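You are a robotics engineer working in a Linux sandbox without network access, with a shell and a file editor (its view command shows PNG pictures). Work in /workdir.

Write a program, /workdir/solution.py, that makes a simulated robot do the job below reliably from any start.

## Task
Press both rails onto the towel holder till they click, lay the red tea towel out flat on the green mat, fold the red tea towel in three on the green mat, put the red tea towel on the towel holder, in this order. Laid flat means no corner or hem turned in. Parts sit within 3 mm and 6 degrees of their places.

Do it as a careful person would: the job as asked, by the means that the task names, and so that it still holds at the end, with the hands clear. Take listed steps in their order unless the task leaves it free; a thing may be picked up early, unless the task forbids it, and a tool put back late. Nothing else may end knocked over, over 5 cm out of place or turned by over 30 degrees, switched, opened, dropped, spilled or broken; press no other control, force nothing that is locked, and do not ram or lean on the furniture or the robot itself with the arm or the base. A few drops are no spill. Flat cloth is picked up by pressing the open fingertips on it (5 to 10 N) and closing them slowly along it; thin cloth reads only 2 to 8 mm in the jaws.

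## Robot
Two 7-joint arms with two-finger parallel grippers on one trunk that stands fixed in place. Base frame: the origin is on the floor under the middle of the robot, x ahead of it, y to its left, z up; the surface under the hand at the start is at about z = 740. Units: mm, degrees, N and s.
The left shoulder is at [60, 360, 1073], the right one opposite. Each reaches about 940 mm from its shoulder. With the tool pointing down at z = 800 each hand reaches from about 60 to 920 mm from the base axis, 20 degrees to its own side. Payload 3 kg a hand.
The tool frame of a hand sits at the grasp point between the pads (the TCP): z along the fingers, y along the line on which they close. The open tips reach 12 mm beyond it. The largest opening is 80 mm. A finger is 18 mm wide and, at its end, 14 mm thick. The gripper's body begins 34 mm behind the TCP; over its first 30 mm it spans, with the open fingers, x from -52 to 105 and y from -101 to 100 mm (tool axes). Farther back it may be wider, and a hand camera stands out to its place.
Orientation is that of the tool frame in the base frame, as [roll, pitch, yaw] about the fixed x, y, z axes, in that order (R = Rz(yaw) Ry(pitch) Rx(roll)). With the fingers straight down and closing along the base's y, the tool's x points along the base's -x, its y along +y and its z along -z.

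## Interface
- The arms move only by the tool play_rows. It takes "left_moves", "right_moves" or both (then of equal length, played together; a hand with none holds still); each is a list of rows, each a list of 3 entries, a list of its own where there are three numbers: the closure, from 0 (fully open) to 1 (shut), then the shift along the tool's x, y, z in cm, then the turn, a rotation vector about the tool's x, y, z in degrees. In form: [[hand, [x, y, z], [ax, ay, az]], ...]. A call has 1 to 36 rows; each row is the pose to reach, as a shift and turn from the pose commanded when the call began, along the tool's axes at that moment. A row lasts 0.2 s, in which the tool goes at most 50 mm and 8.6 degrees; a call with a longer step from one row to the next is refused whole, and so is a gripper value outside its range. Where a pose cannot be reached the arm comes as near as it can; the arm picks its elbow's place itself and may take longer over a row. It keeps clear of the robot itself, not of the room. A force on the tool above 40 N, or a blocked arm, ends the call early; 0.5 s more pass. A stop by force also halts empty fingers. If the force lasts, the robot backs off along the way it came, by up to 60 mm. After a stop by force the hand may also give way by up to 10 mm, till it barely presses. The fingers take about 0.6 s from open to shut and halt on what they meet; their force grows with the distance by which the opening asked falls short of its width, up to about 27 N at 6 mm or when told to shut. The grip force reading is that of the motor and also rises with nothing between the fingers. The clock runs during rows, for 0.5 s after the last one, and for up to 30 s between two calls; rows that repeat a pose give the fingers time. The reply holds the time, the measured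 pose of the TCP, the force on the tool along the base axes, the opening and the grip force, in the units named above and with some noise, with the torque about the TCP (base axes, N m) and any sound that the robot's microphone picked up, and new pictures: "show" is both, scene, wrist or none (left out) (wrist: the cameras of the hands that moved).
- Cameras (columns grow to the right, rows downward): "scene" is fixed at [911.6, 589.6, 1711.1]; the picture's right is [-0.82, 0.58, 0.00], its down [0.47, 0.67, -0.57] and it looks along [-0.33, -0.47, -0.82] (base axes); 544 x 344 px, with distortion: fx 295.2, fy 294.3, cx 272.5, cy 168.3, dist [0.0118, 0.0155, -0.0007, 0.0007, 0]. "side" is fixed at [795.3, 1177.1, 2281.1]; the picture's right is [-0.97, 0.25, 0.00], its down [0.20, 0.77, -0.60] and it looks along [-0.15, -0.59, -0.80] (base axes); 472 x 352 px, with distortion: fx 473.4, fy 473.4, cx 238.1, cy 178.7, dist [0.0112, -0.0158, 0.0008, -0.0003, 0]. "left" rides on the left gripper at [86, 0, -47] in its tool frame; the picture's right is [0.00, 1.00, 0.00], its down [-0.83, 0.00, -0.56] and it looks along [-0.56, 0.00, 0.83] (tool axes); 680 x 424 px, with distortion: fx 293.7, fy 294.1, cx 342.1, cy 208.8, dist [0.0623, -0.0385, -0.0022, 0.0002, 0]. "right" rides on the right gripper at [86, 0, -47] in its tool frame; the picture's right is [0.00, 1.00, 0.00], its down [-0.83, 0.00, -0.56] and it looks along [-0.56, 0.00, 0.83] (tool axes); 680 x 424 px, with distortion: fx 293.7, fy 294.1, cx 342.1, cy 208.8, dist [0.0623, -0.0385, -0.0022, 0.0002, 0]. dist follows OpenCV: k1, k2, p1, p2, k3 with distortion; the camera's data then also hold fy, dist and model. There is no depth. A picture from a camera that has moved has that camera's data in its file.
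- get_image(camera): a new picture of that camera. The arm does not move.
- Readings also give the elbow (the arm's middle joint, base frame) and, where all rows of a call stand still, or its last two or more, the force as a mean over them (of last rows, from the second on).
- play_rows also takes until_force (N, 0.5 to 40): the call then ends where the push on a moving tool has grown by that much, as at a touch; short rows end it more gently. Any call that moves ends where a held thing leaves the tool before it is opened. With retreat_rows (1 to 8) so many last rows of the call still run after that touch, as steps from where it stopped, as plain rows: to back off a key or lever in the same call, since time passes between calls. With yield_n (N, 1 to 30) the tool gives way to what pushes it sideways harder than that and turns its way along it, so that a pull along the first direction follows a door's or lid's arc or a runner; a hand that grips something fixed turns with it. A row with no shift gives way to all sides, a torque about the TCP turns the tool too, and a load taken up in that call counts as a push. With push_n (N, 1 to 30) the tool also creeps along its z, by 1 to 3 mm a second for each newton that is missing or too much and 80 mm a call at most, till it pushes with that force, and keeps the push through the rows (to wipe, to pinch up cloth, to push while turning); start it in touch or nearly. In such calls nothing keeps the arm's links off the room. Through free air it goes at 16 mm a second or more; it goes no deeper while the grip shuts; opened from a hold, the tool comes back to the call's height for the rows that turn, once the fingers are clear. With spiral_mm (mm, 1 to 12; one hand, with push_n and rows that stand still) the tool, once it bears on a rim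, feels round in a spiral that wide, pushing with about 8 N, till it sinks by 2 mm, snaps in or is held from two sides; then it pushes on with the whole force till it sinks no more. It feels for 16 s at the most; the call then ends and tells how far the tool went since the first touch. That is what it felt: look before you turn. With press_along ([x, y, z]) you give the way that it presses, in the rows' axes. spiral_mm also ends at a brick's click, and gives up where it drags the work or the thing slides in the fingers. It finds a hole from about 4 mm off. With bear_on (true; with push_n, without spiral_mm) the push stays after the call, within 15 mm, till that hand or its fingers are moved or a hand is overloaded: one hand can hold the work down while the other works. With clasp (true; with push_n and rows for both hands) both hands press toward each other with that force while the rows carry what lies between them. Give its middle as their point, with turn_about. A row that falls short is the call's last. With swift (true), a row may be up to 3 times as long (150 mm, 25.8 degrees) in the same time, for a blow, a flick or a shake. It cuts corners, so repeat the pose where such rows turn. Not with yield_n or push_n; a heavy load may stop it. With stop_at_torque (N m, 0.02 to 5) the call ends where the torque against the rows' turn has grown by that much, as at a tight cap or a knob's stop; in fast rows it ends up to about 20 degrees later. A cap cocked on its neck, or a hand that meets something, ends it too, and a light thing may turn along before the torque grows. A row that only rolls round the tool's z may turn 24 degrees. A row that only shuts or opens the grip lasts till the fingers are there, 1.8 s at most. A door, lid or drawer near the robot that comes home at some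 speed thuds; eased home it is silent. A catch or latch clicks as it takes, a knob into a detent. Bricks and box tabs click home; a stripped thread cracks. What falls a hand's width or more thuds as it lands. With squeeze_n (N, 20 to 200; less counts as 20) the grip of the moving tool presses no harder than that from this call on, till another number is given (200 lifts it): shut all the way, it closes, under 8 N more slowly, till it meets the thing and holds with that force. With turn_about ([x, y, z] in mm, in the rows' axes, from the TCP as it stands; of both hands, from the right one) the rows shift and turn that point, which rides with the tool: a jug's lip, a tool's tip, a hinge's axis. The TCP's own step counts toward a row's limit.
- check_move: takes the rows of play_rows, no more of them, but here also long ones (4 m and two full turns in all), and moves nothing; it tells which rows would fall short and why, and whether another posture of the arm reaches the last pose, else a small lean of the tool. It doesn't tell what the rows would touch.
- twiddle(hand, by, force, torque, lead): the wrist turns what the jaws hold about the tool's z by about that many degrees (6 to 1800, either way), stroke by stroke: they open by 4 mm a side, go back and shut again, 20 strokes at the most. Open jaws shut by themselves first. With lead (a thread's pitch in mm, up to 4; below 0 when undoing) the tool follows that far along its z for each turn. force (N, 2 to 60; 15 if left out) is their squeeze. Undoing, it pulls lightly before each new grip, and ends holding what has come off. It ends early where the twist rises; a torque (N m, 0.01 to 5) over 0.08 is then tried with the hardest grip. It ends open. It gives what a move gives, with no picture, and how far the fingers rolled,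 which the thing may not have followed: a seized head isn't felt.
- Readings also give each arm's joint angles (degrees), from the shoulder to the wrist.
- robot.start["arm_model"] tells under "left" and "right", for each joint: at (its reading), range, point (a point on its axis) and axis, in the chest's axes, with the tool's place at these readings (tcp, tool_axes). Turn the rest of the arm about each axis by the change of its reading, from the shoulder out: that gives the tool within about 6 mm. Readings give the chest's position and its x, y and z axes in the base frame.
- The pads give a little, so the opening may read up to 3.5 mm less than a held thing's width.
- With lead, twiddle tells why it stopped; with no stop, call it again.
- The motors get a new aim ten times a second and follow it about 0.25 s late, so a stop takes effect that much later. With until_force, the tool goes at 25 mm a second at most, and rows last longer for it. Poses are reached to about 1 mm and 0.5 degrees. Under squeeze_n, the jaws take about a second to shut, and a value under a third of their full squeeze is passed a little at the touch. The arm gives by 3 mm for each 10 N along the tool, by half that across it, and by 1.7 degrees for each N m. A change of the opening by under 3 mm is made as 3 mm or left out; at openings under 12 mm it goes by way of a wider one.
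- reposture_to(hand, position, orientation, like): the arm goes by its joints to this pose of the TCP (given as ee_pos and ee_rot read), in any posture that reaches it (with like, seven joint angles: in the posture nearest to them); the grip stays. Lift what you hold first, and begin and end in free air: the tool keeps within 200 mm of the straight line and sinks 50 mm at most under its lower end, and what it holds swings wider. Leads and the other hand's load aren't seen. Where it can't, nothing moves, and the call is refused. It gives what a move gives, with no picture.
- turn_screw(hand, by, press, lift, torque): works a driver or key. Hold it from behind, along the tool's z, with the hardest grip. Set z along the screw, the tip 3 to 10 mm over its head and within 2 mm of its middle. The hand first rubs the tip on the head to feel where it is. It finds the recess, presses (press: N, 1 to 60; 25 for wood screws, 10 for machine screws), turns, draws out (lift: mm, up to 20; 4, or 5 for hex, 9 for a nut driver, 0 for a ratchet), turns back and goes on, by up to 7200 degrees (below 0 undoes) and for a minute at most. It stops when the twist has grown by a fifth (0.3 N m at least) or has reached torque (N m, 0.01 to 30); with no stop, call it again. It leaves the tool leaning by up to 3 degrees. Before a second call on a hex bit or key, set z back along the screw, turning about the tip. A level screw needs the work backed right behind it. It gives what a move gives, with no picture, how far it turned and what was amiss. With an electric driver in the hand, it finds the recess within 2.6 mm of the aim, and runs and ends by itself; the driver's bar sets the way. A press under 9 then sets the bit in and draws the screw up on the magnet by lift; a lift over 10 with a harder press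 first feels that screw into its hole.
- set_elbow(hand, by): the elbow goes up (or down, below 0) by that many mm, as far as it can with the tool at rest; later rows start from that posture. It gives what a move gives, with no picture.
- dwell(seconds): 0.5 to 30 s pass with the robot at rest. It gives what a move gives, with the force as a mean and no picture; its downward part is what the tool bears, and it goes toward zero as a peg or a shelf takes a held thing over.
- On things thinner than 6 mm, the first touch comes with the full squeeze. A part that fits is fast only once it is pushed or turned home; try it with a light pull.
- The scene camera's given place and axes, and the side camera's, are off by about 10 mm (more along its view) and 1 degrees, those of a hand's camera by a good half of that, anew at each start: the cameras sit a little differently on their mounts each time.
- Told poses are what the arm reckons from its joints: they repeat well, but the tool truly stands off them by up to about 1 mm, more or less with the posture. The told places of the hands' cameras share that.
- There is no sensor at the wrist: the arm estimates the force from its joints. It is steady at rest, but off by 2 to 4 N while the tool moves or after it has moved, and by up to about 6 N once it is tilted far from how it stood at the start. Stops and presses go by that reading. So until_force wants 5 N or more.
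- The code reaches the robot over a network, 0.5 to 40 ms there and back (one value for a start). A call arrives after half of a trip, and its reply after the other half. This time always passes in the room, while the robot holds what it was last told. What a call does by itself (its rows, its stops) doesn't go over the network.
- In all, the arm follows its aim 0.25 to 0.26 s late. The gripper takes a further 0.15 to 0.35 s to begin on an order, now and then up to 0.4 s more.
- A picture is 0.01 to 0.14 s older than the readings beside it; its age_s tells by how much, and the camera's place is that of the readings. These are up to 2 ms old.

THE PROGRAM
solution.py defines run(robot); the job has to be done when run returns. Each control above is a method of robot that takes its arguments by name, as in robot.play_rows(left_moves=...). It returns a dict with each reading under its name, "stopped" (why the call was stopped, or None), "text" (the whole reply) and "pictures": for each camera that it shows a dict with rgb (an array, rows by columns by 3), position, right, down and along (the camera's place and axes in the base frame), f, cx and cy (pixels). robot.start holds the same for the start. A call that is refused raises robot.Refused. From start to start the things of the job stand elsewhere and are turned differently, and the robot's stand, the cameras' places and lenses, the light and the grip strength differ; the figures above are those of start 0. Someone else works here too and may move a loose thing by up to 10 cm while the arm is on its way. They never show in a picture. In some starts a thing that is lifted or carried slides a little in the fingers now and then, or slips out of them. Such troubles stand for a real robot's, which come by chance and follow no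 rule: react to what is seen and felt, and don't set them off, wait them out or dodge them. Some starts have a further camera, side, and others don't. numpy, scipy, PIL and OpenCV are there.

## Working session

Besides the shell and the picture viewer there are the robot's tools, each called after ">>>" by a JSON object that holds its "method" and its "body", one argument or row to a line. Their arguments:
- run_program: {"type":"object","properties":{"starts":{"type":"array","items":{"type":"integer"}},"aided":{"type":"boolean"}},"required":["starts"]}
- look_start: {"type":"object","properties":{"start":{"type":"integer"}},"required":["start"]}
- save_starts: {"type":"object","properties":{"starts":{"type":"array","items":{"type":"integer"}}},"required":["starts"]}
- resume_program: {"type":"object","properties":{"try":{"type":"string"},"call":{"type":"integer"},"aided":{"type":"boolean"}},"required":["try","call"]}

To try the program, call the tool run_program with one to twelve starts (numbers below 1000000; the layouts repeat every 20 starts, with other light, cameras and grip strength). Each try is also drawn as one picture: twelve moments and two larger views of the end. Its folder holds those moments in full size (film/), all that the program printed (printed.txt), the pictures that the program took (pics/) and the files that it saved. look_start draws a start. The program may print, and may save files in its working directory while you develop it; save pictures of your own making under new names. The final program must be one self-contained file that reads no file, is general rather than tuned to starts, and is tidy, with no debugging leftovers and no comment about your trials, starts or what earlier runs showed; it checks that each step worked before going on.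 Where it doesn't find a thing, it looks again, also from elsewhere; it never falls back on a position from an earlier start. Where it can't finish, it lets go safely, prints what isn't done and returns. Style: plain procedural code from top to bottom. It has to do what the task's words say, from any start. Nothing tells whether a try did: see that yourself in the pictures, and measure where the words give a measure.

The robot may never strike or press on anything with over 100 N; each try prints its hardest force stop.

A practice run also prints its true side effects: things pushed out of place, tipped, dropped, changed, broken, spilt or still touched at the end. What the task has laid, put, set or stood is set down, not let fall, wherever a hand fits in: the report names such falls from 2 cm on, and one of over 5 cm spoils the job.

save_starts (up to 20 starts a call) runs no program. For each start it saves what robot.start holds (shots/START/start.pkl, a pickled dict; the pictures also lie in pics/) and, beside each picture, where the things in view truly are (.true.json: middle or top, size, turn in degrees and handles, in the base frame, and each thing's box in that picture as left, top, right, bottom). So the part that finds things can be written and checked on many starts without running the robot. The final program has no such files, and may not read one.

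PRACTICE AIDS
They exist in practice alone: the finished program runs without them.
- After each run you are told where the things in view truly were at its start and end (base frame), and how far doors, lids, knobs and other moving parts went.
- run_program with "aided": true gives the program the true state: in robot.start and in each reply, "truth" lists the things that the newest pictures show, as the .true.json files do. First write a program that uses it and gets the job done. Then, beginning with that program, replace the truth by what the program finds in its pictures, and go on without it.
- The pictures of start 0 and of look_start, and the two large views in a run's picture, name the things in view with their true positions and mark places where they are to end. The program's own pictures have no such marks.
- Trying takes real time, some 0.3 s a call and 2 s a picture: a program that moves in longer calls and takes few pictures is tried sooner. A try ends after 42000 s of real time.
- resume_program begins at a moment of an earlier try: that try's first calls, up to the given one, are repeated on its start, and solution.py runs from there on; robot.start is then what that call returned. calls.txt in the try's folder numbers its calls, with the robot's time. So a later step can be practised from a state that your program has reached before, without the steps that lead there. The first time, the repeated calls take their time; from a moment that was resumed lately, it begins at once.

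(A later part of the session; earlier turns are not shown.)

View /tmp/a.png

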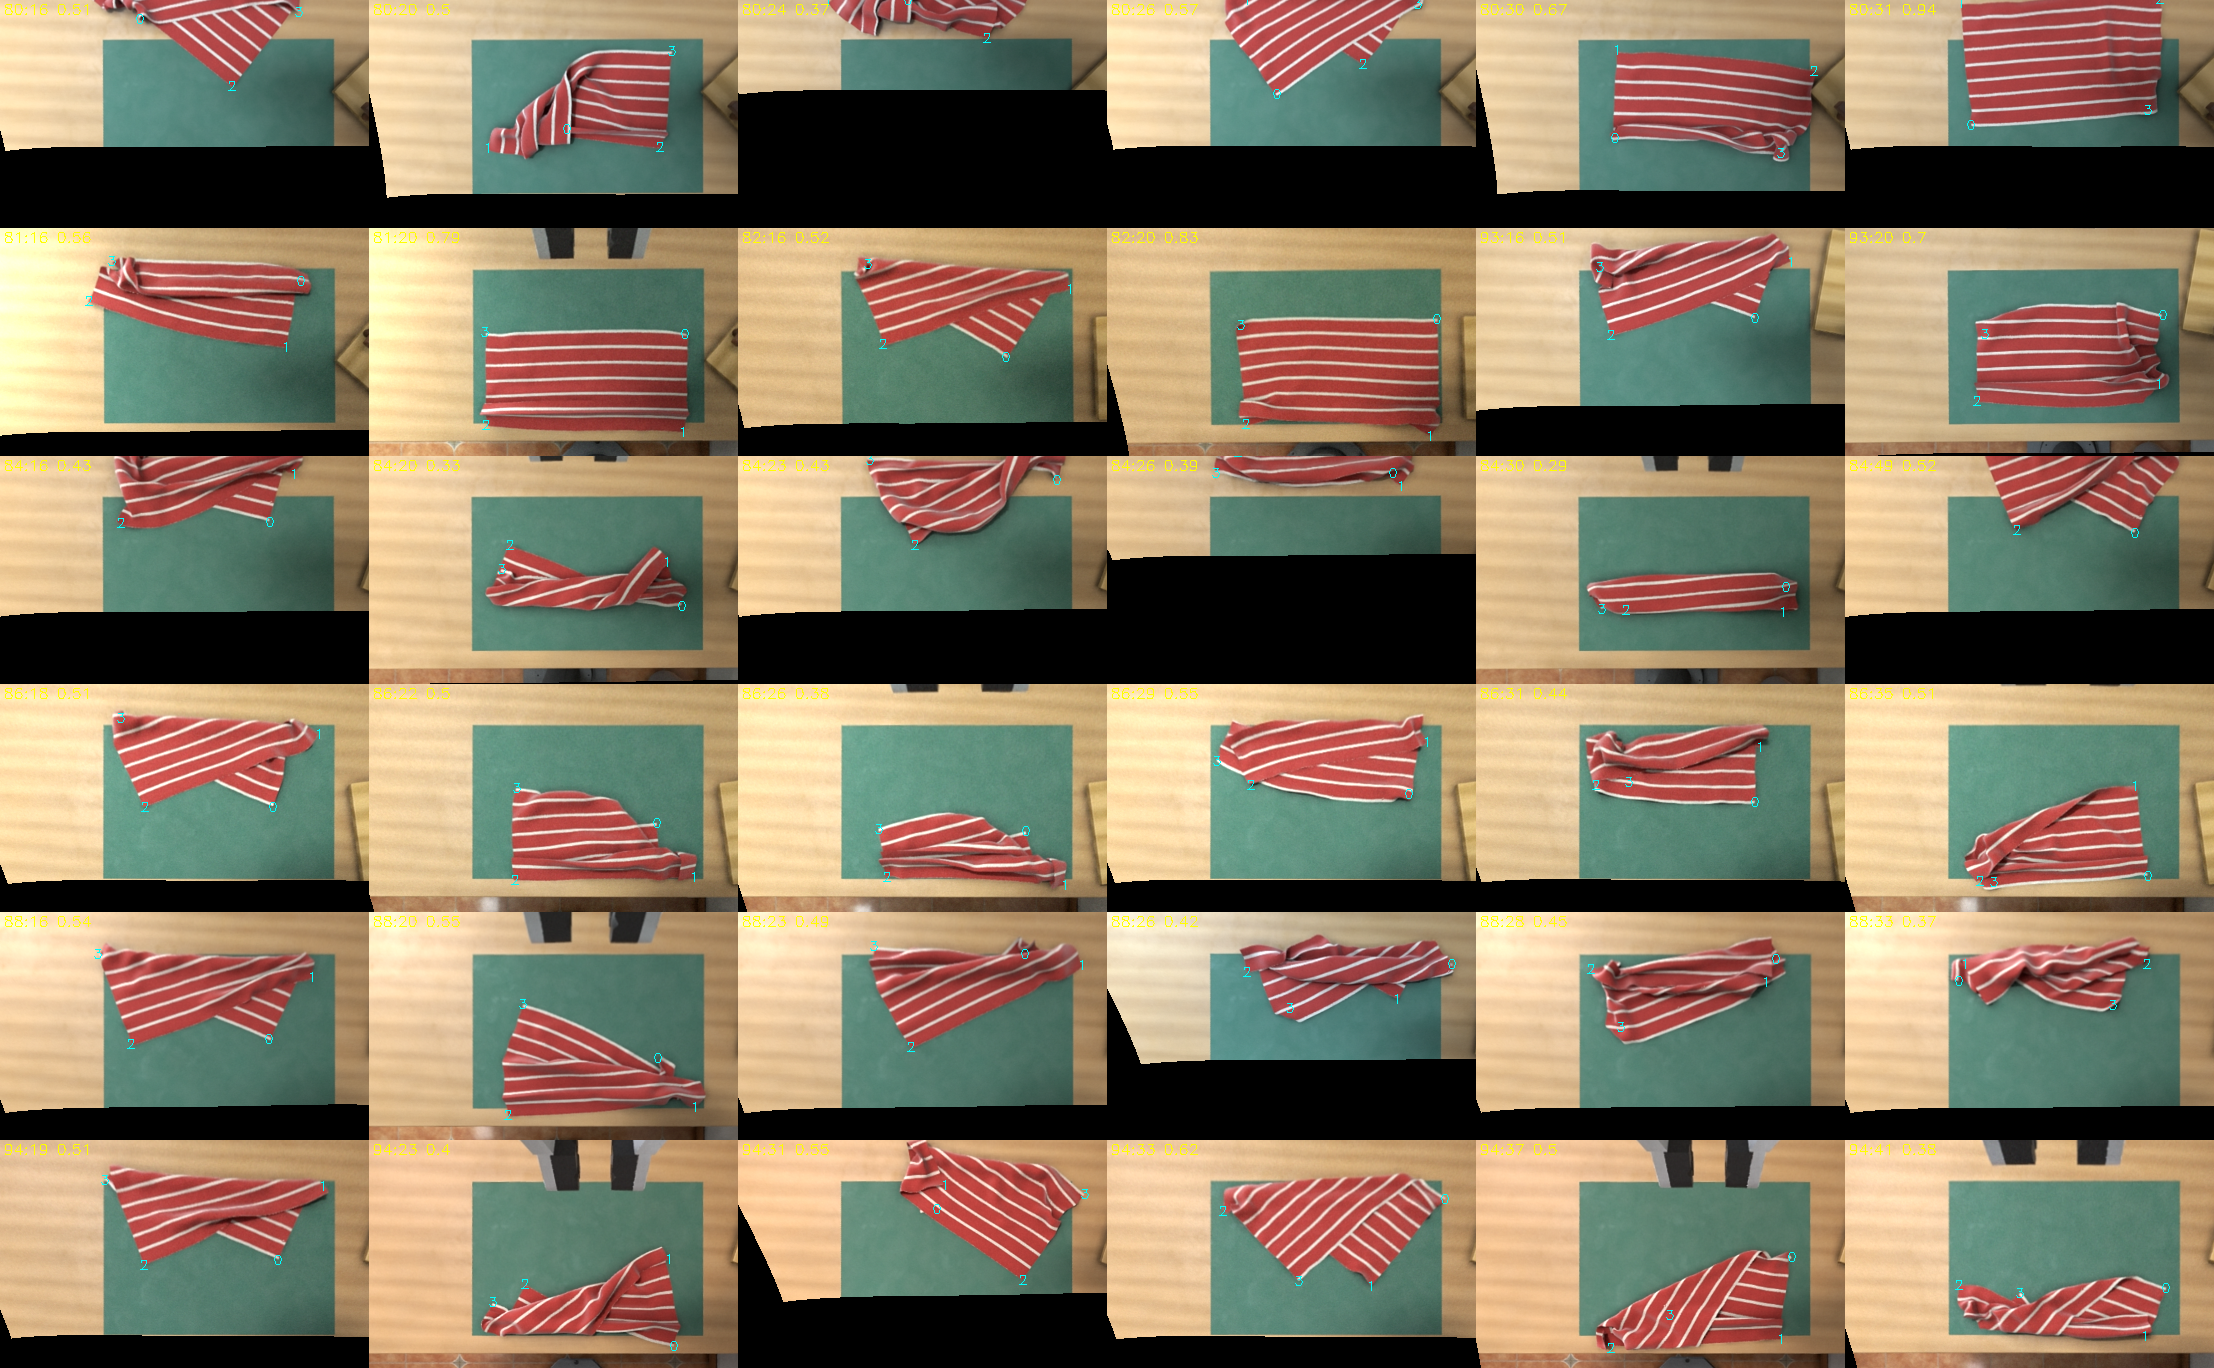

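```bash
cd /workdir; ls; wc -l src/*; cat src/10_head.py src/20_motion.py
```

```text
__pycache__
build.sh
dev
pics
runs
shots
solution.py
src
start0
   70 src/10_head.py
  276 src/20_motion.py
  240 src/30_vision.py
  328 src/40_rails.py
  258 src/50_cloth_vision.py
  269 src/60_cloth.py
   62 src/90_run.py
 1503 total
"""Mounts the rails on the towel holder, spreads and folds the tea towel, and lays it on the holder.

Lengths are in mm and angles in degrees, in the robot's base frame.
"""
import itertools

import cv2
import numpy as np
from scipy.optimize import least_squares
from scipy.spatial.transform import Rotation

TABLE = 740.0
MAT = (340.0, 510.0, 0.0)           # sizes: along a thing's own axis, across it, height
BOARD = (310.0, 220.0, 14.0)
BAR = (220.0, 18.0, 18.0)
BOARD_TOP = TABLE + BOARD[2]
FOOT = 30.0                         # a rail's bar stands on two feet of this height
BAR_HEIGHT = BOARD_TOP + FOOT + BAR[2] / 2
SEATED = BAR_HEIGHT - 6             # the tool's height when it holds a mounted rail
SEAT = 100.0                        # from the holder's axis to a row of pegs
FEELING = [(0, 0, 0), (0, 1.7, 0), (0, -1.7, 0), (1.7, 0, 0), (-1.7, 0, 0), (0, 0, 1), (0, 0, -1), (1.7, 1.7, 0),
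           (-1.7, -1.7, 0), (1.7, -1.7, 0), (-1.7, 1.7, 0), (0, 3.4, 0), (0, -3.4, 0), (3.4, 0, 0), (-3.4, 0, 0)]
FEET = 70.0                         # from a rail's middle to its feet
WALL = 640.0                        # how far the table reaches to the right of the mat's middle
FRONT = 215.0                       # and how far toward the robot
FROM_INSIDE = 80.0                  # yaws round this one keep the right wrist away from the wall
LONG, SHORT = 450.0, 280.0          # the towel's hems
FOLDING = [(0, 296), (160, 140), (112, 127), (68, 92), (42, 50), (33, 23)]      # from the lowest hem: onward, up
LANDING = [(-30, 59), (-56, 26), (-60, 19), (0, 19)]        # of a held hem, from its last place: onward, up
CRAMPED = 385.0                     # nearer to its shoulder than this a hand doesn't press
OPEN = 0.6                          # share of the towel that shows once only its hems are still amiss
KINKED, MISSING = 30, 60            # misfits given to a corner that lacks only its tip, and to one that doesn't show
RED = -1.15                         # tint level below which the towel begins
HANDS = ('left', 'right')
CAMERAS_OUT = {'left': -90, 'right': 90}      # yaws of two hands that hold cloth side by side
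SHOULDER = {'left': np.array([60.0, 360.0, 1073.0]), 'right': np.array([60.0, -360.0, 1073.0])}
UPPER_ARM_ROLL = {'left': 90, 'right': 45}    # past this the elbow swings out, on the right toward the wall
USUAL_POSTURE = {'left': [-20, -25, 0, 140, 0, 65, -20], 'right': [0, -25, 0, 140, 0, 65, 0]}

state = {}                          # latest readings, grip orders and camera corrections


# ---------------------------------------------------------------- geometry

def unit(v):
    v = np.asarray(v, float)
    return v / max(np.linalg.norm(v), 1e-9)


def heading(v):
    return float(np.degrees(np.arctan2(v[1], v[0])))


def way(angle):
    return np.array([np.cos(np.radians(angle)), np.sin(np.radians(angle))])


def nearest_turn(angle, wanted, period=180):
    return (angle - wanted + period / 2) % period - period / 2 + wanted


def at(xy, z):
    return np.array([xy[0], xy[1], z], float)


def down(yaw=0.0, pitch=0.0, roll=0.0):
    """Fingers down, the camera's side away from `yaw`; pitch tips the fingers back under the camera."""
    return Rotation.from_euler('ZYX', [yaw, pitch, roll], degrees=True).as_matrix() @ np.diag([-1.0, 1.0, -1.0])


# ---------------------------------------------------------------- moving

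def pose(hand):
    readings = state['readings']
    return (np.array(readings[hand + '_ee_pos'], float),
            Rotation.from_euler('xyz', readings[hand + '_ee_rot'], degrees=True).as_matrix())


def gap(hand):
    return state['readings'][hand + '_width']


def holds(*hands):
    return all(gap(hand) > 1.0 and state['opening'][hand] == 0 for hand in hands)


def spare_reach(hand, position, axes):
    """How much farther the arm could stretch or fold at this pose of the tool."""
    arm = position - 207 * axes[:, 2] - SHOULDER[hand]
    along = arm @ axes[:, 2]
    wrist = np.hypot(np.linalg.norm(arm - along * axes[:, 2]) - 88, along)
    return min(705 - wrist, wrist - 255)


def may_press(hand, xy):
    return np.linalg.norm(xy - SHOULDER[hand][:2], axis=-1) > CRAMPED


def easy_yaw(hand, xy):
    """The yaw at which the wrist is near the middle of its range."""
    return heading(xy[:2] - SHOULDER[hand][:2]) + (-30 if hand == 'left' else 30)


def within_turn(hand, xy, yaw):
    return abs(nearest_turn(yaw - easy_yaw(hand, xy), 0, 360)) < 148


def yaw_of(axes):
    return heading(axes[:2, 1]) - 90


def spun(axes, angle):
    return Rotation.from_euler('z', angle, degrees=True).as_matrix() @ axes


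def leanings(hand, position, yaw):
    """Poses with the fingers down but pointing more and more outward or inward."""
    outward = unit(position[:2] - SHOULDER[hand][:2])
    return [(position, Rotation.from_rotvec([lean * outward[1], -lean * outward[0], 0], degrees=True).as_matrix() @ down(yaw))
            for lean in sorted(range(-30, 46, 5), key=abs)]


def over_rails(xy, yaw, camera_side=116):
    """Whether the gripper's body, out to that far on the camera's side, is over a rail with the fingers at these places."""
    over = np.zeros(np.size(xy) // 2, bool)
    for rail, along in itertools.product(state['rails'], np.linspace(-BAR[0] / 2, BAR[0] / 2, 9)):
        offset = np.reshape(xy, (-1, 2)) - rail['xy'] - along * way(rail['yaw'])
        over |= (offset @ way(yaw) > -64) & (offset @ way(yaw) < camera_side) & (np.abs(offset @ way(yaw + 90)) < 113)
    return over


def pitchings(hand, position, yaw):
    """Poses with the fingertips level and the hand pitched more and more, as far as table and rails allow."""
    cramped = position[2] < 780 and over_rails(position[:2], yaw)[0]
    return [(position, down(yaw, pitch)) for pitch in (0, -5, 5, -10, 10, -15, 15, -19, 20, 25, 30) if pitch > 15 or not cramped]


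def arm_shape(hand, position, axes):
    """The wrist's bend at this pose with the elbow up, and rows of middle and radius that stand for arm and gripper."""
    flange = position - 207 * axes[:, 2]
    arm = flange - SHOULDER[hand]
    outward = unit(arm - (arm @ axes[:, 2]) * axes[:, 2])
    wrist = flange - 88 * outward
    line, length = unit(wrist - SHOULDER[hand]), np.clip(np.linalg.norm(wrist - SHOULDER[hand]), 150, 715)
    along = (327 ** 2 - 393 ** 2 + length ** 2) / (2 * length)
    elbow = SHOULDER[hand] + along * line + np.sqrt(327 ** 2 - along ** 2) * unit([0, 0, 1] - line[2] * line)
    inner = np.cross(axes[:, 2], outward) * (1 if hand == 'left' else -1)
    balls = [(elbow + s * (wrist - elbow) + aside * inner, radius) for s, aside, radius in
             ((0, 0, 70), (0.2, 0, 62), (0.4, 15, 62), (0.55, 65, 42), (0.7, 80, 38), (0.85, 80, 42), (1, 80, 52), (1, 0, 52))]
    balls += [(position - back * axes[:, 2], 46) for back in (115, 160, 205, 250)]
    balls += [(position + axes @ [x, y, -62], 35) for x, y in ((0, -70), (0, -25), (0, 25), (0, 70), (72, 0), (-22, 0))]
    return (heading([(wrist - elbow) @ axes[:, 2], (wrist - elbow) @ outward]) - 12,
            np.array([np.r_[middle, radius] for middle, radius in balls]))


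def arm_gap(one, other):
    return (np.linalg.norm(one[:, None, :3] - other[:, :3], axis=2) - one[:, None, 3] - other[:, 3]).min()


def easiest(options):
    """Of each hand's poses the first that lie within reach and keep the arms apart, and by how much they miss that.

    A nearly straight wrist and an elbow behind the shoulder are avoided too, since the arm may swing round there.
    """
    rated = [[(min(spare_reach(hand, *option) - 8, 0), rank, *arm_shape(hand, *option), option)
              for rank, option in enumerate(poses)] for hand, poses in options.items()]
    best = None
    for choice in itertools.product(*rated):
        misses, ranks, bends, balls, poses = zip(*choice)
        miss = sum(misses) + (min(arm_gap(*balls) - 35, 0) if len(balls) == 2 else 0)
        merit = miss - 0.1 * sum(ranks) + 0.1 * sum(min(bend - 14, 0) for bend in bends)
        merit += 0.04 * sum(min(shape[0, 0] - 75, 0) for shape in balls)
        if best is None or merit > best[0]:
            best = merit, dict(zip(options, poses)), -miss
    return best[1:]


def leaning(hand, position, yaw):
    return easiest({hand: leanings(hand, position, yaw)})[0][hand]


def pitched(hand, position, yaw):
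    return easiest({hand: pitchings(hand, position, yaw)})[0][hand]


def play(robot, rows, **options):
    """Plays rows of (position, axes, opening) in the base frame, one list for each hand that moves."""
    moves = {}
    for hand, poses in rows.items():
        start, axes = pose(hand)
        moves[hand + '_moves'] = [[float(1 - opening / 80), ((position - start) @ axes / 10).tolist(),
                                   Rotation.from_matrix(axes.T @ turned).as_rotvec(degrees=True).tolist()]
                                  for position, turned, opening in poses]
    reply = state['readings'] = robot.play_rows(**moves, **options)
    for hand, poses in rows.items():
        state['opening'][hand] = poses[-1][2]
    heard = ' '.join(line for line in reply['text'].splitlines() if line.startswith('heard'))
    state['clicks'] += 'snap' in heard or 'click' in heard
    state['popped'] |= 'pop' in heard
    return not reply['stopped']


def travel(robot, step=45, rest=0, **named):
    """Takes hands through equally many waypoints (position, axes[, opening]); False if it was stopped."""
    routes = {hand: named.pop(hand) for hand in HANDS if hand in named}
    last = {hand: pose(hand) + (state['opening'][hand],) for hand in routes}
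    rows = {hand: [] for hand in routes}
    for goals in zip(*routes.values()):
        goals = {hand: (tuple(goal) + last[hand][2:])[:3] for hand, goal in zip(routes, goals)}
        shifts = {hand: goal[0] - last[hand][0] for hand, goal in goals.items()}
        turns = {hand: Rotation.from_matrix(last[hand][1].T @ goal[1]).as_rotvec() for hand, goal in goals.items()}
        count = int(0.99 + max(max(np.linalg.norm(shifts[hand]) / step, np.degrees(np.linalg.norm(turns[hand])) / 8)
                               for hand in routes))
        for hand, goal in goals.items():
            rows[hand] += [(last[hand][0] + s * shifts[hand],
                            last[hand][1] @ Rotation.from_rotvec(s * turns[hand]).as_matrix(), goal[2])
                           for s in np.arange(1, count + 1) / count]
        last = goals
    rows = {hand: poses + [last[hand]] * max(rest, not poses) for hand, poses in rows.items()}
    if not play(robot, {hand: poses[:36] for hand, poses in rows.items()}, **named):
        return False
    remaining = {hand: poses[36:] for hand, poses in rows.items() if len(poses) > 36}
    return not remaining or travel(robot, 49, **remaining, **named)


def lift_off(robot, hands):
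    """Takes the fingertips off what they press on, slowly at first so that it doesn't spring."""
    here = {hand: pose(hand) + (state['opening'][hand],) for hand in hands}
    play(robot, {hand: [(position + [0, 0, rise], axes, opening) for rise in (1.5, 3, 5, 12, 40, 80)]
                 for hand, (position, axes, opening) in here.items()})


def let_go(robot, hands, opening=50, rise=70):
    here = {hand: pose(hand) for hand in hands}
    play(robot, {hand: [(position, axes, opening)] for hand, (position, axes) in here.items()})
    travel(robot, **{hand: [(position + [0, 0, 15], axes), (position + [0, 0, rise], axes)]
                     for hand, (position, axes) in here.items()})


def press_and_slide(robot, touch, axes, shift, opening, force):
    """Presses the right fingertips on a thing and slides it over the table."""
    if not go_alone(robot, 'right', (touch + [0, 0, 90], axes, opening)):
        return
    travel(robot, right=[(touch + [0, 0, 12], axes)])
    travel(robot, step=4, until_force=6, right=[(touch - [0, 0, 8], axes)])
    position = pose('right')[0]
    steps = np.r_[0, 0, 0, np.linspace(0, 1, 2 + min(int(np.linalg.norm(shift) / 10), 28)), 1, 1]
    play(robot, {'right': [(position + s * at(shift, 0), axes, opening) for s in steps]}, push_n=force)
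    lift_off(robot, ['right'])


def parked(hand):
    return at((440, 480 if hand == 'left' else -370), 1030), down(0, 25), 14


def viewpoint(hand, xy, yaw, height):
    """The pose from which the hand's camera sees a place on the table past the nearly shut fingers."""
    for pitch in range(23, -26, -4):
        axes = down(yaw, pitch)
        sight = axes @ [-0.39, 0, 0.92]
        position = at(xy, TABLE) + sight * height / sight[2] - axes @ [86, 0, -47]
        if spare_reach(hand, position, axes) > 10:
            break
    return position, axes, 14


def raise_elbow(robot, hand):
    """Brings an elbow that has swung out sideways back over the arm."""
    outward = unit(pose(hand)[0][:2] - SHOULDER[hand][:2])
    elbow = np.array(state['readings'][hand + '_elbow'])[:2] - SHOULDER[hand][:2]
    if abs(elbow @ [-outward[1], outward[0]]) > 140:
        state['readings'] = robot.set_elbow(hand=hand, by=250)


def unroll(robot, hand, upper_limit=180):
    """Parks an empty hand by way of its joints if its forearm has rolled over or its upper arm past a limit; True if it did."""
    joints = state['readings'][hand + '_joint angles']
    if abs(joints[4]) < 115 and abs(joints[2]) < upper_limit or holds(hand):
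        return False
    position, axes = pose(hand)
    if position[2] < 895:
        travel(robot, **{hand: [(at(position, 900), axes)]})
    position, axes, _ = parked(hand)
    try:
        state['readings'] = robot.reposture_to(hand=hand, position=position.tolist(), like=USUAL_POSTURE[hand],
                                               orientation=Rotation.from_matrix(axes).as_euler('xyz', degrees=True).tolist())
    except robot.Refused:
        return False
    return True


def drawn_apart(places):
    """The two hands' places, moved out to their own sides till one arm can pass the other."""
    left, right = places['left'], places['right']
    low = min(right[1], max((left[1] + right[1]) / 2 - 170, -400))
    return {hand: np.array([max(places[hand][0], 370), y, places[hand][2]])
            for hand, y in zip(HANDS, (max(left[1], low + 340), low))}


def route_between(goals):
    """Waypoints to one pose for each hand: above the rails, clear of each other and with the wrists within their range."""
    starts = {hand: at(pose(hand)[0], max(pose(hand)[0][2], 850)) for hand in goals}
    leaving, nearing = starts, {hand: at(goal[0], max(goal[0][2], 850)) for hand, goal in goals.items()}
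    if len(goals) == 2:
        leaving, nearing = drawn_apart(leaving), drawn_apart(nearing)
    routes = {}
    for hand, goal in goals.items():
        position, axes = pose(hand)
        turn = (nearest_turn(yaw_of(goal[1]), easy_yaw(hand, goal[0]), 360)
                - nearest_turn(yaw_of(axes), easy_yaw(hand, position), 360))
        halfway = Rotation.from_matrix([spun(axes, turn / 2), spun(goal[1], -turn / 2)]).mean().as_matrix()
        routes[hand] = [(starts[hand], axes), (leaving[hand], axes), ((leaving[hand] + nearing[hand]) / 2, halfway, goal[2]),
                        (nearing[hand], goal[1]), goal]
    return routes


def go(robot, **goals):
    """Moves empty hands to one pose each; False if they didn't get there."""
    for hand in goals:
        unroll(robot, hand, UPPER_ARM_ROLL[hand])
    for _ in range(2):
        arrived = travel(robot, rest=1, **route_between(goals))
        for hand in goals:
            raise_elbow(robot, hand)
        if not any([unroll(robot, hand) for hand in goals]):
            break
    return arrived and all(np.linalg.norm(pose(hand)[0] - goal[0]) < 25 for hand, goal in goals.items())


def go_alone(robot, hand, goal):
    """Moves one hand to a pose while the other, unless it holds something, stands aside."""
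    other = HANDS[hand == 'left']
    if holds(other) or np.linalg.norm(pose(other)[0] - parked(other)[0]) < 30:
        return go(robot, **{hand: goal})
    return go(robot, **{hand: goal, other: parked(other)})


def photo(robot, hand):
    return make_view(robot.get_image(camera=hand)['pictures'][hand], hand, *pose(hand), gap(hand))


def look(robot, hand, xy, yaw, height):
    go_alone(robot, hand, viewpoint(hand, xy, yaw, height))
    return photo(robot, hand)
```

```bash
cd /workdir; cat src/50_cloth_vision.py
```

```text
# ---------------------------------------------------------------- seeing the towel

def spot_towel(view, z=TABLE + 2):
    """The towel from above: its patch, its rim and the run of its stripes."""
    middle = state['mat']['xy']
    grid = plan_grid(middle + [3 - FRONT, -660], middle + [480, 640], 1.5)
    level = levels(view, grid, z)
    red = cv2.morphologyEx((level < RED).astype(np.uint8), cv2.MORPH_OPEN, disc(3))
    patches = blobs(cv2.morphologyEx(red, cv2.MORPH_CLOSE, disc(13)), 2500)
    if not patches:
        return None
    mask = patches[0]
    blue = np.nan_to_num(plan(view, 'logs', grid, z)[..., 2])
    core = cv2.erode(red, disc(5)).astype(np.float32)
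    red_blue = cv2.blur(blue * core, (31, 31)) / np.maximum(cv2.blur(core, (31, 31)), 1e-3)
    white = (blue > red_blue + 1.0) & (level < 0.25)
    mask = mask | (white & (cv2.dilate(mask.astype(np.uint8), disc(11)) > 0))
    mask = cv2.morphologyEx(mask.astype(np.uint8), cv2.MORPH_CLOSE, disc(5))
    contour = max(cv2.findContours(mask, cv2.RETR_EXTERNAL, cv2.CHAIN_APPROX_NONE)[0], key=len)
    mask = cv2.fillPoly(np.zeros_like(mask), [contour], 1)
    rim = grid[contour[:, 0, 1], contour[:, 0, 0]]
    run = np.r_[0, np.cumsum(np.linalg.norm(np.diff(rim, axis=0), axis=1))]
    rim = np.stack([np.interp(np.arange(0, run[-1], 2.0), run, rim[:, k]) for k in (0, 1)], 1)
    slope = np.gradient(smooth(np.nan_to_num(level)))
    points = grid[mask > 0]
    return {'grid': grid, 'mask': mask, 'rim': rim, 'points': points, 'xy': points.mean(0),
            'opened': len(points) * 1.5 ** 2 / (LONG * SHORT), 'level': level, 'paleness': blue - red_blue,
            'stripes': -(slope[0] + 1j * slope[1]) ** 2 * cv2.erode(mask, disc(7)),
            'cut_off': np.isnan(level[cv2.dilate(mask, disc(7)) > 0]).sum() > 20}


def cells_of(towel, points):
    cells = np.rint((points - towel['grid'][0, 0]) / 1.5).astype(int)
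    return (np.clip(cells[..., 0], 0, towel['mask'].shape[0] - 1), np.clip(cells[..., 1], 0, towel['mask'].shape[1] - 1))


def stripe_run(towel, xy, radius):
    """Heading of the stripes round a place, and how well they agree on it (0 to 1)."""
    near = towel['points'][np.linalg.norm(towel['points'] - xy, axis=1) < radius]
    votes = towel['stripes'][cells_of(towel, near)]
    return np.degrees(np.angle(votes.sum())) / 2, abs(votes.sum()) / (np.abs(votes).sum() + 1e-9)


def true_corners(towel):
    """Corners of the rim where one hem runs with the stripes and the other across them, the squarest first.

    `long` and `inward` lead along these two hems.
    """
    rim = towel['rim']
    back, ahead = np.roll(rim, 18, 0) - rim, np.roll(rim, -18, 0) - rim
    sharpness = np.sum(back * ahead, 1) / (np.linalg.norm(back, axis=1) * np.linalg.norm(ahead, axis=1) + 1e-9)
    corners = []
    for k in np.argsort(-sharpness):
        if sharpness[k] < -0.5:
            break
        around = np.roll(rim, 26 - k, 0)[:53]
        if sharpness[k] < np.roll(sharpness, 10 - k)[:21].max():
            continue
        middles = [around[:22].mean(0), around[31:].mean(0)]
        sides = [np.linalg.eigh(np.cov(part.T))[1][:, 1] for part in (around[:22], around[31:])]
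        sides = [side * np.sign(side @ (middle - rim[k])) for side, middle in zip(sides, middles)]
        if abs(sides[0] @ sides[1]) > 0.5:
            continue
        xy = middles[0] + sides[0] * np.linalg.solve(np.c_[sides[0], -sides[1]], middles[1] - middles[0])[0]
        inside = xy + 28 * (sides[0] + sides[1])
        if not towel['mask'][cells_of(towel, inside)] or np.linalg.norm(xy - rim[k]) > 9:
            continue
        beyond = xy + np.array([20 * sides[0] - 6 * sides[1], 20 * sides[1] - 6 * sides[0]])
        if np.isnan(towel['level'][cells_of(towel, beyond)]).any():
            continue
        stripes, agreement = stripe_run(towel, inside, 30)
        long, short = sorted(sides, key=lambda side: -abs(side @ way(stripes)))
        misfit = abs(nearest_turn(heading(long) - stripes, 0)) + abs(nearest_turn(heading(short) - stripes - 90, 0))
        if misfit < KINKED and agreement > 0.55:
            inward = way(heading(long) + 90) * np.sign(way(heading(long) + 90) @ short)
            corners.append({'xy': xy, 'long': long, 'inward': inward, 'misfit': misfit})
    return sorted(corners, key=lambda corner: corner['misfit'])


def is_whole(towel, end):
    """Whether the long hem shows at this end; turned under, it leaves a stripe too near the rim."""
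    edge = towel['rim'][np.argmin(np.linalg.norm(towel['rim'] - end['xy'] - 40 * end['long'], axis=1))]
    band = edge + np.arange(9, 21)[:, None, None] * end['inward'] + np.arange(-9, 10, 3)[:, None] * end['long']
    return end['misfit'] < MISSING and towel['paleness'][cells_of(towel, band)].mean(1).max() < 0.6


def outline_box(towel):
    """Middle, length, width and heading of the smallest rectangle round the towel."""
    middle, size, angle = cv2.minAreaRect(towel['rim'].astype(np.float32))
    return np.array(middle), max(size), min(size), angle + 90 * (size[1] > size[0])


def off_mat(towel):
    """By how much the towel stands out over the mat's edge."""
    mat = state['mat']
    local = (towel['rim'] - mat['xy']) @ np.array([way(mat['yaw']), way(mat['yaw'] + 90)]).T
    return (np.abs(local) - mat['size'][:2] / 2).max()


def hem_ends(towel, corners, side):
    """The left and right end of the near (-1) or far (1) long hem of a towel that lies about along y.

    An end is a true corner if one shows there, else the outermost point, described like one.
    """
    along = way(nearest_turn(stripe_run(towel, towel['xy'], LONG)[0], 90))
    outward = side * way(heading(along) - 90)
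    ends = []
    for way_out in (along, -along):
        tip = towel['rim'][np.argmax(towel['rim'] @ (way_out + 1.5 * outward))]
        fitting = [corner for corner in corners if corner['long'] @ way_out < -0.85 and corner['inward'] @ outward < -0.85
                   and np.linalg.norm(corner['xy'] - tip) < 110]
        near = towel['rim'][np.linalg.norm(towel['rim'] - tip, axis=1) < 55]
        squared = sum(axis * (near @ axis).max() for axis in (way_out, outward))
        lacking = np.linalg.norm(near - squared, axis=1).min()
        xy, misfit = (squared, KINKED - 10 * (lacking < 9)) if lacking < 21 else (tip, MISSING)
        ends.append(fitting[0] if fitting else {'xy': xy, 'long': -way_out, 'inward': -outward, 'misfit': misfit})
    return ends


def hem_from(towel, corner):
    """The left and right end of the long hem that leads from a true corner into the rest of the towel."""
    offsets = towel['rim'] - corner['xy']
    tip = towel['rim'][np.argmax(offsets @ corner['long'] - 0.5 * np.abs(offsets @ corner['inward']))]
    back = unit(corner['xy'] - tip)
    far = {'xy': tip, 'long': back, 'inward': unit(corner['inward'] - (corner['inward'] @ back) * back), 'misfit': MISSING}
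    return sorted([corner, far], key=lambda end: -end['xy'][1])


def lies_flat(towel, kinks):
    """Whether all four corners show, that many at most with a kinked tip, and each hem is whole."""
    corners = true_corners(towel)
    ends = hem_ends(towel, corners, -1) + hem_ends(towel, corners, 1)
    spans = sorted(np.linalg.norm(a['xy'] - b['xy']) for a, b in itertools.combinations(ends, 2))
    return (all(is_whole(towel, end) for end in ends) and sum(end['misfit'] == KINKED for end in ends) <= kinks
            and spans[0] > SHORT - 27 and spans[2] > LONG - 27 and towel['opened'] > 0.91)


def lies_folded(towel, give=0):
    """Whether the outline is that of a third of the towel, give or take that much more for an end that was held."""
    _, length, breadth, _ = outline_box(towel)
    return (SHORT - 22 - give < length < SHORT + 22 and LONG / 3 - 18 < breadth < LONG / 3 + 25
            and towel['opened'] * LONG * SHORT > 0.85 * (length - give) * breadth)


def on_holder(towel):
    return np.all(np.abs(on_board(towel['rim'])).max(0) < [BOARD[0] / 2 + 25, SEAT])


def look_at_towel(robot, xy, hand='left', z=TABLE + 2):
    """The whole towel, seen from above its middle; it is sought all over the table if need be."""
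    elsewhere = [state['mat']['xy'] + [0, y] for y in (0, 330, -330)]
    towel = None
    for _ in range(5):
        towel = spot_towel(look(robot, hand, xy, 0, 470), z)
        if towel and np.linalg.norm(towel['xy'] - xy) < (45 if towel['cut_off'] else 110):
            break
        if not towel and not elsewhere:
            break
        xy = towel['xy'] if towel else elsewhere.pop(0)
        hand = 'left' if xy[1] > -130 else 'right'
    return towel


def work_place():
    """Where the towel is spread: on the mat, or farther out if the hands would be cramped at its near hem."""
    return np.array([max(state['mat']['xy'][0], 575), state['mat']['xy'][1]])


def clear_of_holder(xy, yaw):
    """Whether a hand that pinches there keeps its fingers off the board and its body off the rails."""
    board = state['board']
    local = (np.reshape(xy, (-1, 2)) - board['xy']) @ np.array([way(board['yaw']), way(board['yaw'] + 90)]).T
    clear = np.all(np.abs(local) < [105, 45], 1) | np.any(np.abs(local) > np.array(BOARD[:2]) / 2 + 48, 1)
    return clear & ~over_rails(xy, yaw, 62)


def pinch_poses(spots):
    """For each hand the pose with its fingertips on the cloth at (xy, yaw), and by how much reach and room fall short."""
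    options = {}
    for hand, (xy, yaw) in spots.items():
        touch = at(xy, surface(xy) + 4)
        options[hand] = [(touch - 12 * axes[:, 2] + [0, 0, 9 * abs(axes[2, 0])], axes)
                         for _, axes in pitchings(hand, touch, yaw)]
    return easiest(options)


def pinch_spot(towel, hand, wanted, yaw, freedom=0):
    """The place and yaw nearest to the wanted ones at which both open fingertips land on cloth."""
    near = towel['points'][np.linalg.norm(towel['points'] - wanted, axis=1) < 130][::3]
    best = None
    for turn in np.arange(-freedom, freedom + 1, 15):
        tips = np.array([a * way(yaw + turn) + b * way(yaw + turn + 90) for a in (-7, 7) for b in (-37, -31, 0, 31, 37)])
        fits = towel['mask'][cells_of(towel, near[:, None] + tips)].all(1) & clear_of_holder(near, yaw + turn) & may_press(hand, near)
        costs = np.where(fits, np.linalg.norm(near - wanted, axis=1) + 0.08 * abs(turn), np.inf)
        if fits.any() and (best is None or costs.min() < best[0]):
            spot = near[costs.argmin()], yaw + turn
            if within_turn(hand, *spot) and pinch_poses({hand: spot})[1] < 13:
                best = costs.min(), spot


def choose_hem(towel, last_way):
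    """Pinches at both ends of the long hem that is fittest to lay the towel from, and the way along x for it, or None.

    The pinches gather the short hems, and the way keeps the same face up.
    """
    corners, choices = true_corners(towel), []
    hems = [hem_ends(towel, corners, side) for side in (-1, 1) if towel['opened'] > OPEN]
    for ends in hems + [hem_from(towel, corner) for corner in corners if corner['misfit'] < 12]:
        hem = ends[0]['xy'] - ends[1]['xy']
        span, side = np.linalg.norm(hem), -np.sign(ends[0]['inward'] @ way(heading(hem) - 90))
        if not 0.7 * LONG < span < LONG + 15 or abs(heading(hem) - 90) > 65:
            continue
        wanted = [end['xy'] + 10 * end['long'] + 41 * end['inward'] for end in ends]
        spots = {hand: pinch_spot(towel, hand, xy, heading(end['long'])) for hand, xy, end in zip(HANDS, wanted, ends)}
        if all(spots.values()) and pinch_poses(spots)[1] < 20:
            astray = max(np.linalg.norm(spot[0] - xy) for spot, xy in zip(spots.values(), wanted))
            misfit = sum(end['misfit'] + 20 * (not is_whole(towel, end)) for end in ends)
            if astray < 90:
                choices.append((min(span, LONG - 30) - astray / 2 - misfit - 90 * (side == last_way) - 10 * side, spots, side))
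    return max(choices, key=lambda choice: choice[0])[1:] if choices else None


def hem_to_draw(towel, middle, last_way):
    """Where to press on the long hem that lies farthest inside its place round a middle, and the shifts to take it there.

    Pressing would fix a hem that is turned under, so only a whole one counts.
    """
    yaw, corners, choices = state['mat']['yaw'], true_corners(towel), []
    for side in (-1, 1):
        ends = hem_ends(towel, corners, side)
        hem = ends[0]['xy'] - ends[1]['xy']
        if np.linalg.norm(hem) > LONG - 25 and abs(heading(hem) - 90) < 20 and all(is_whole(towel, end) for end in ends):
            place = middle + side * (SHORT / 2 + 4) * way(yaw)
            shifts = {hand: place + out * np.linalg.norm(hem) / 2 * way(yaw + 90) - end['xy']
                      for hand, end, out in zip(HANDS, ends, (1, -1))}
            spots = {hand: (end['xy'] + 62 * end['long'] + 12 * end['inward'], heading(hem) - 90) for hand, end in zip(HANDS, ends)}
            room = side * np.mean([shift[0] for shift in shifts.values()])
            if room > 8 and towel['opened'] > OPEN:
                choices.append((room + 60 * (side == -last_way), spots, shifts))
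    return max(choices, key=lambda choice: choice[0])[1:] if choices else None


def fold_pinches(towel):
    """Pairs of pinches at both long hems, a third of the way along them, the easiest first."""
    middle, length, _, angle = outline_box(towel)
    across, choices = way(nearest_turn(angle + 90, 0)), []
    for third in (middle - length / 6 * way(angle), middle + length / 6 * way(angle)):
        strip = (towel['points'][np.abs((towel['points'] - third) @ way(angle)) < 5] - third) @ across
        near, far = third + strip.min() * across, third + strip.max() * across
        for order in (1, -1):
            spots = {hand: pinch_spot(towel, hand, xy + 10 * way_in, heading(way_in))
                     for hand, (xy, way_in) in zip(HANDS[::order], ((near, across), (far, -across)))}
            if all(spot and abs((spot[0] - third) @ way(angle)) < 8 for spot in spots.values()):
                choices.append((pinch_poses(spots)[1] + order * (near[1] + far[1]) / 200, spots))
    return [spots for _, spots in sorted(choices, key=lambda choice: choice[0])]
```

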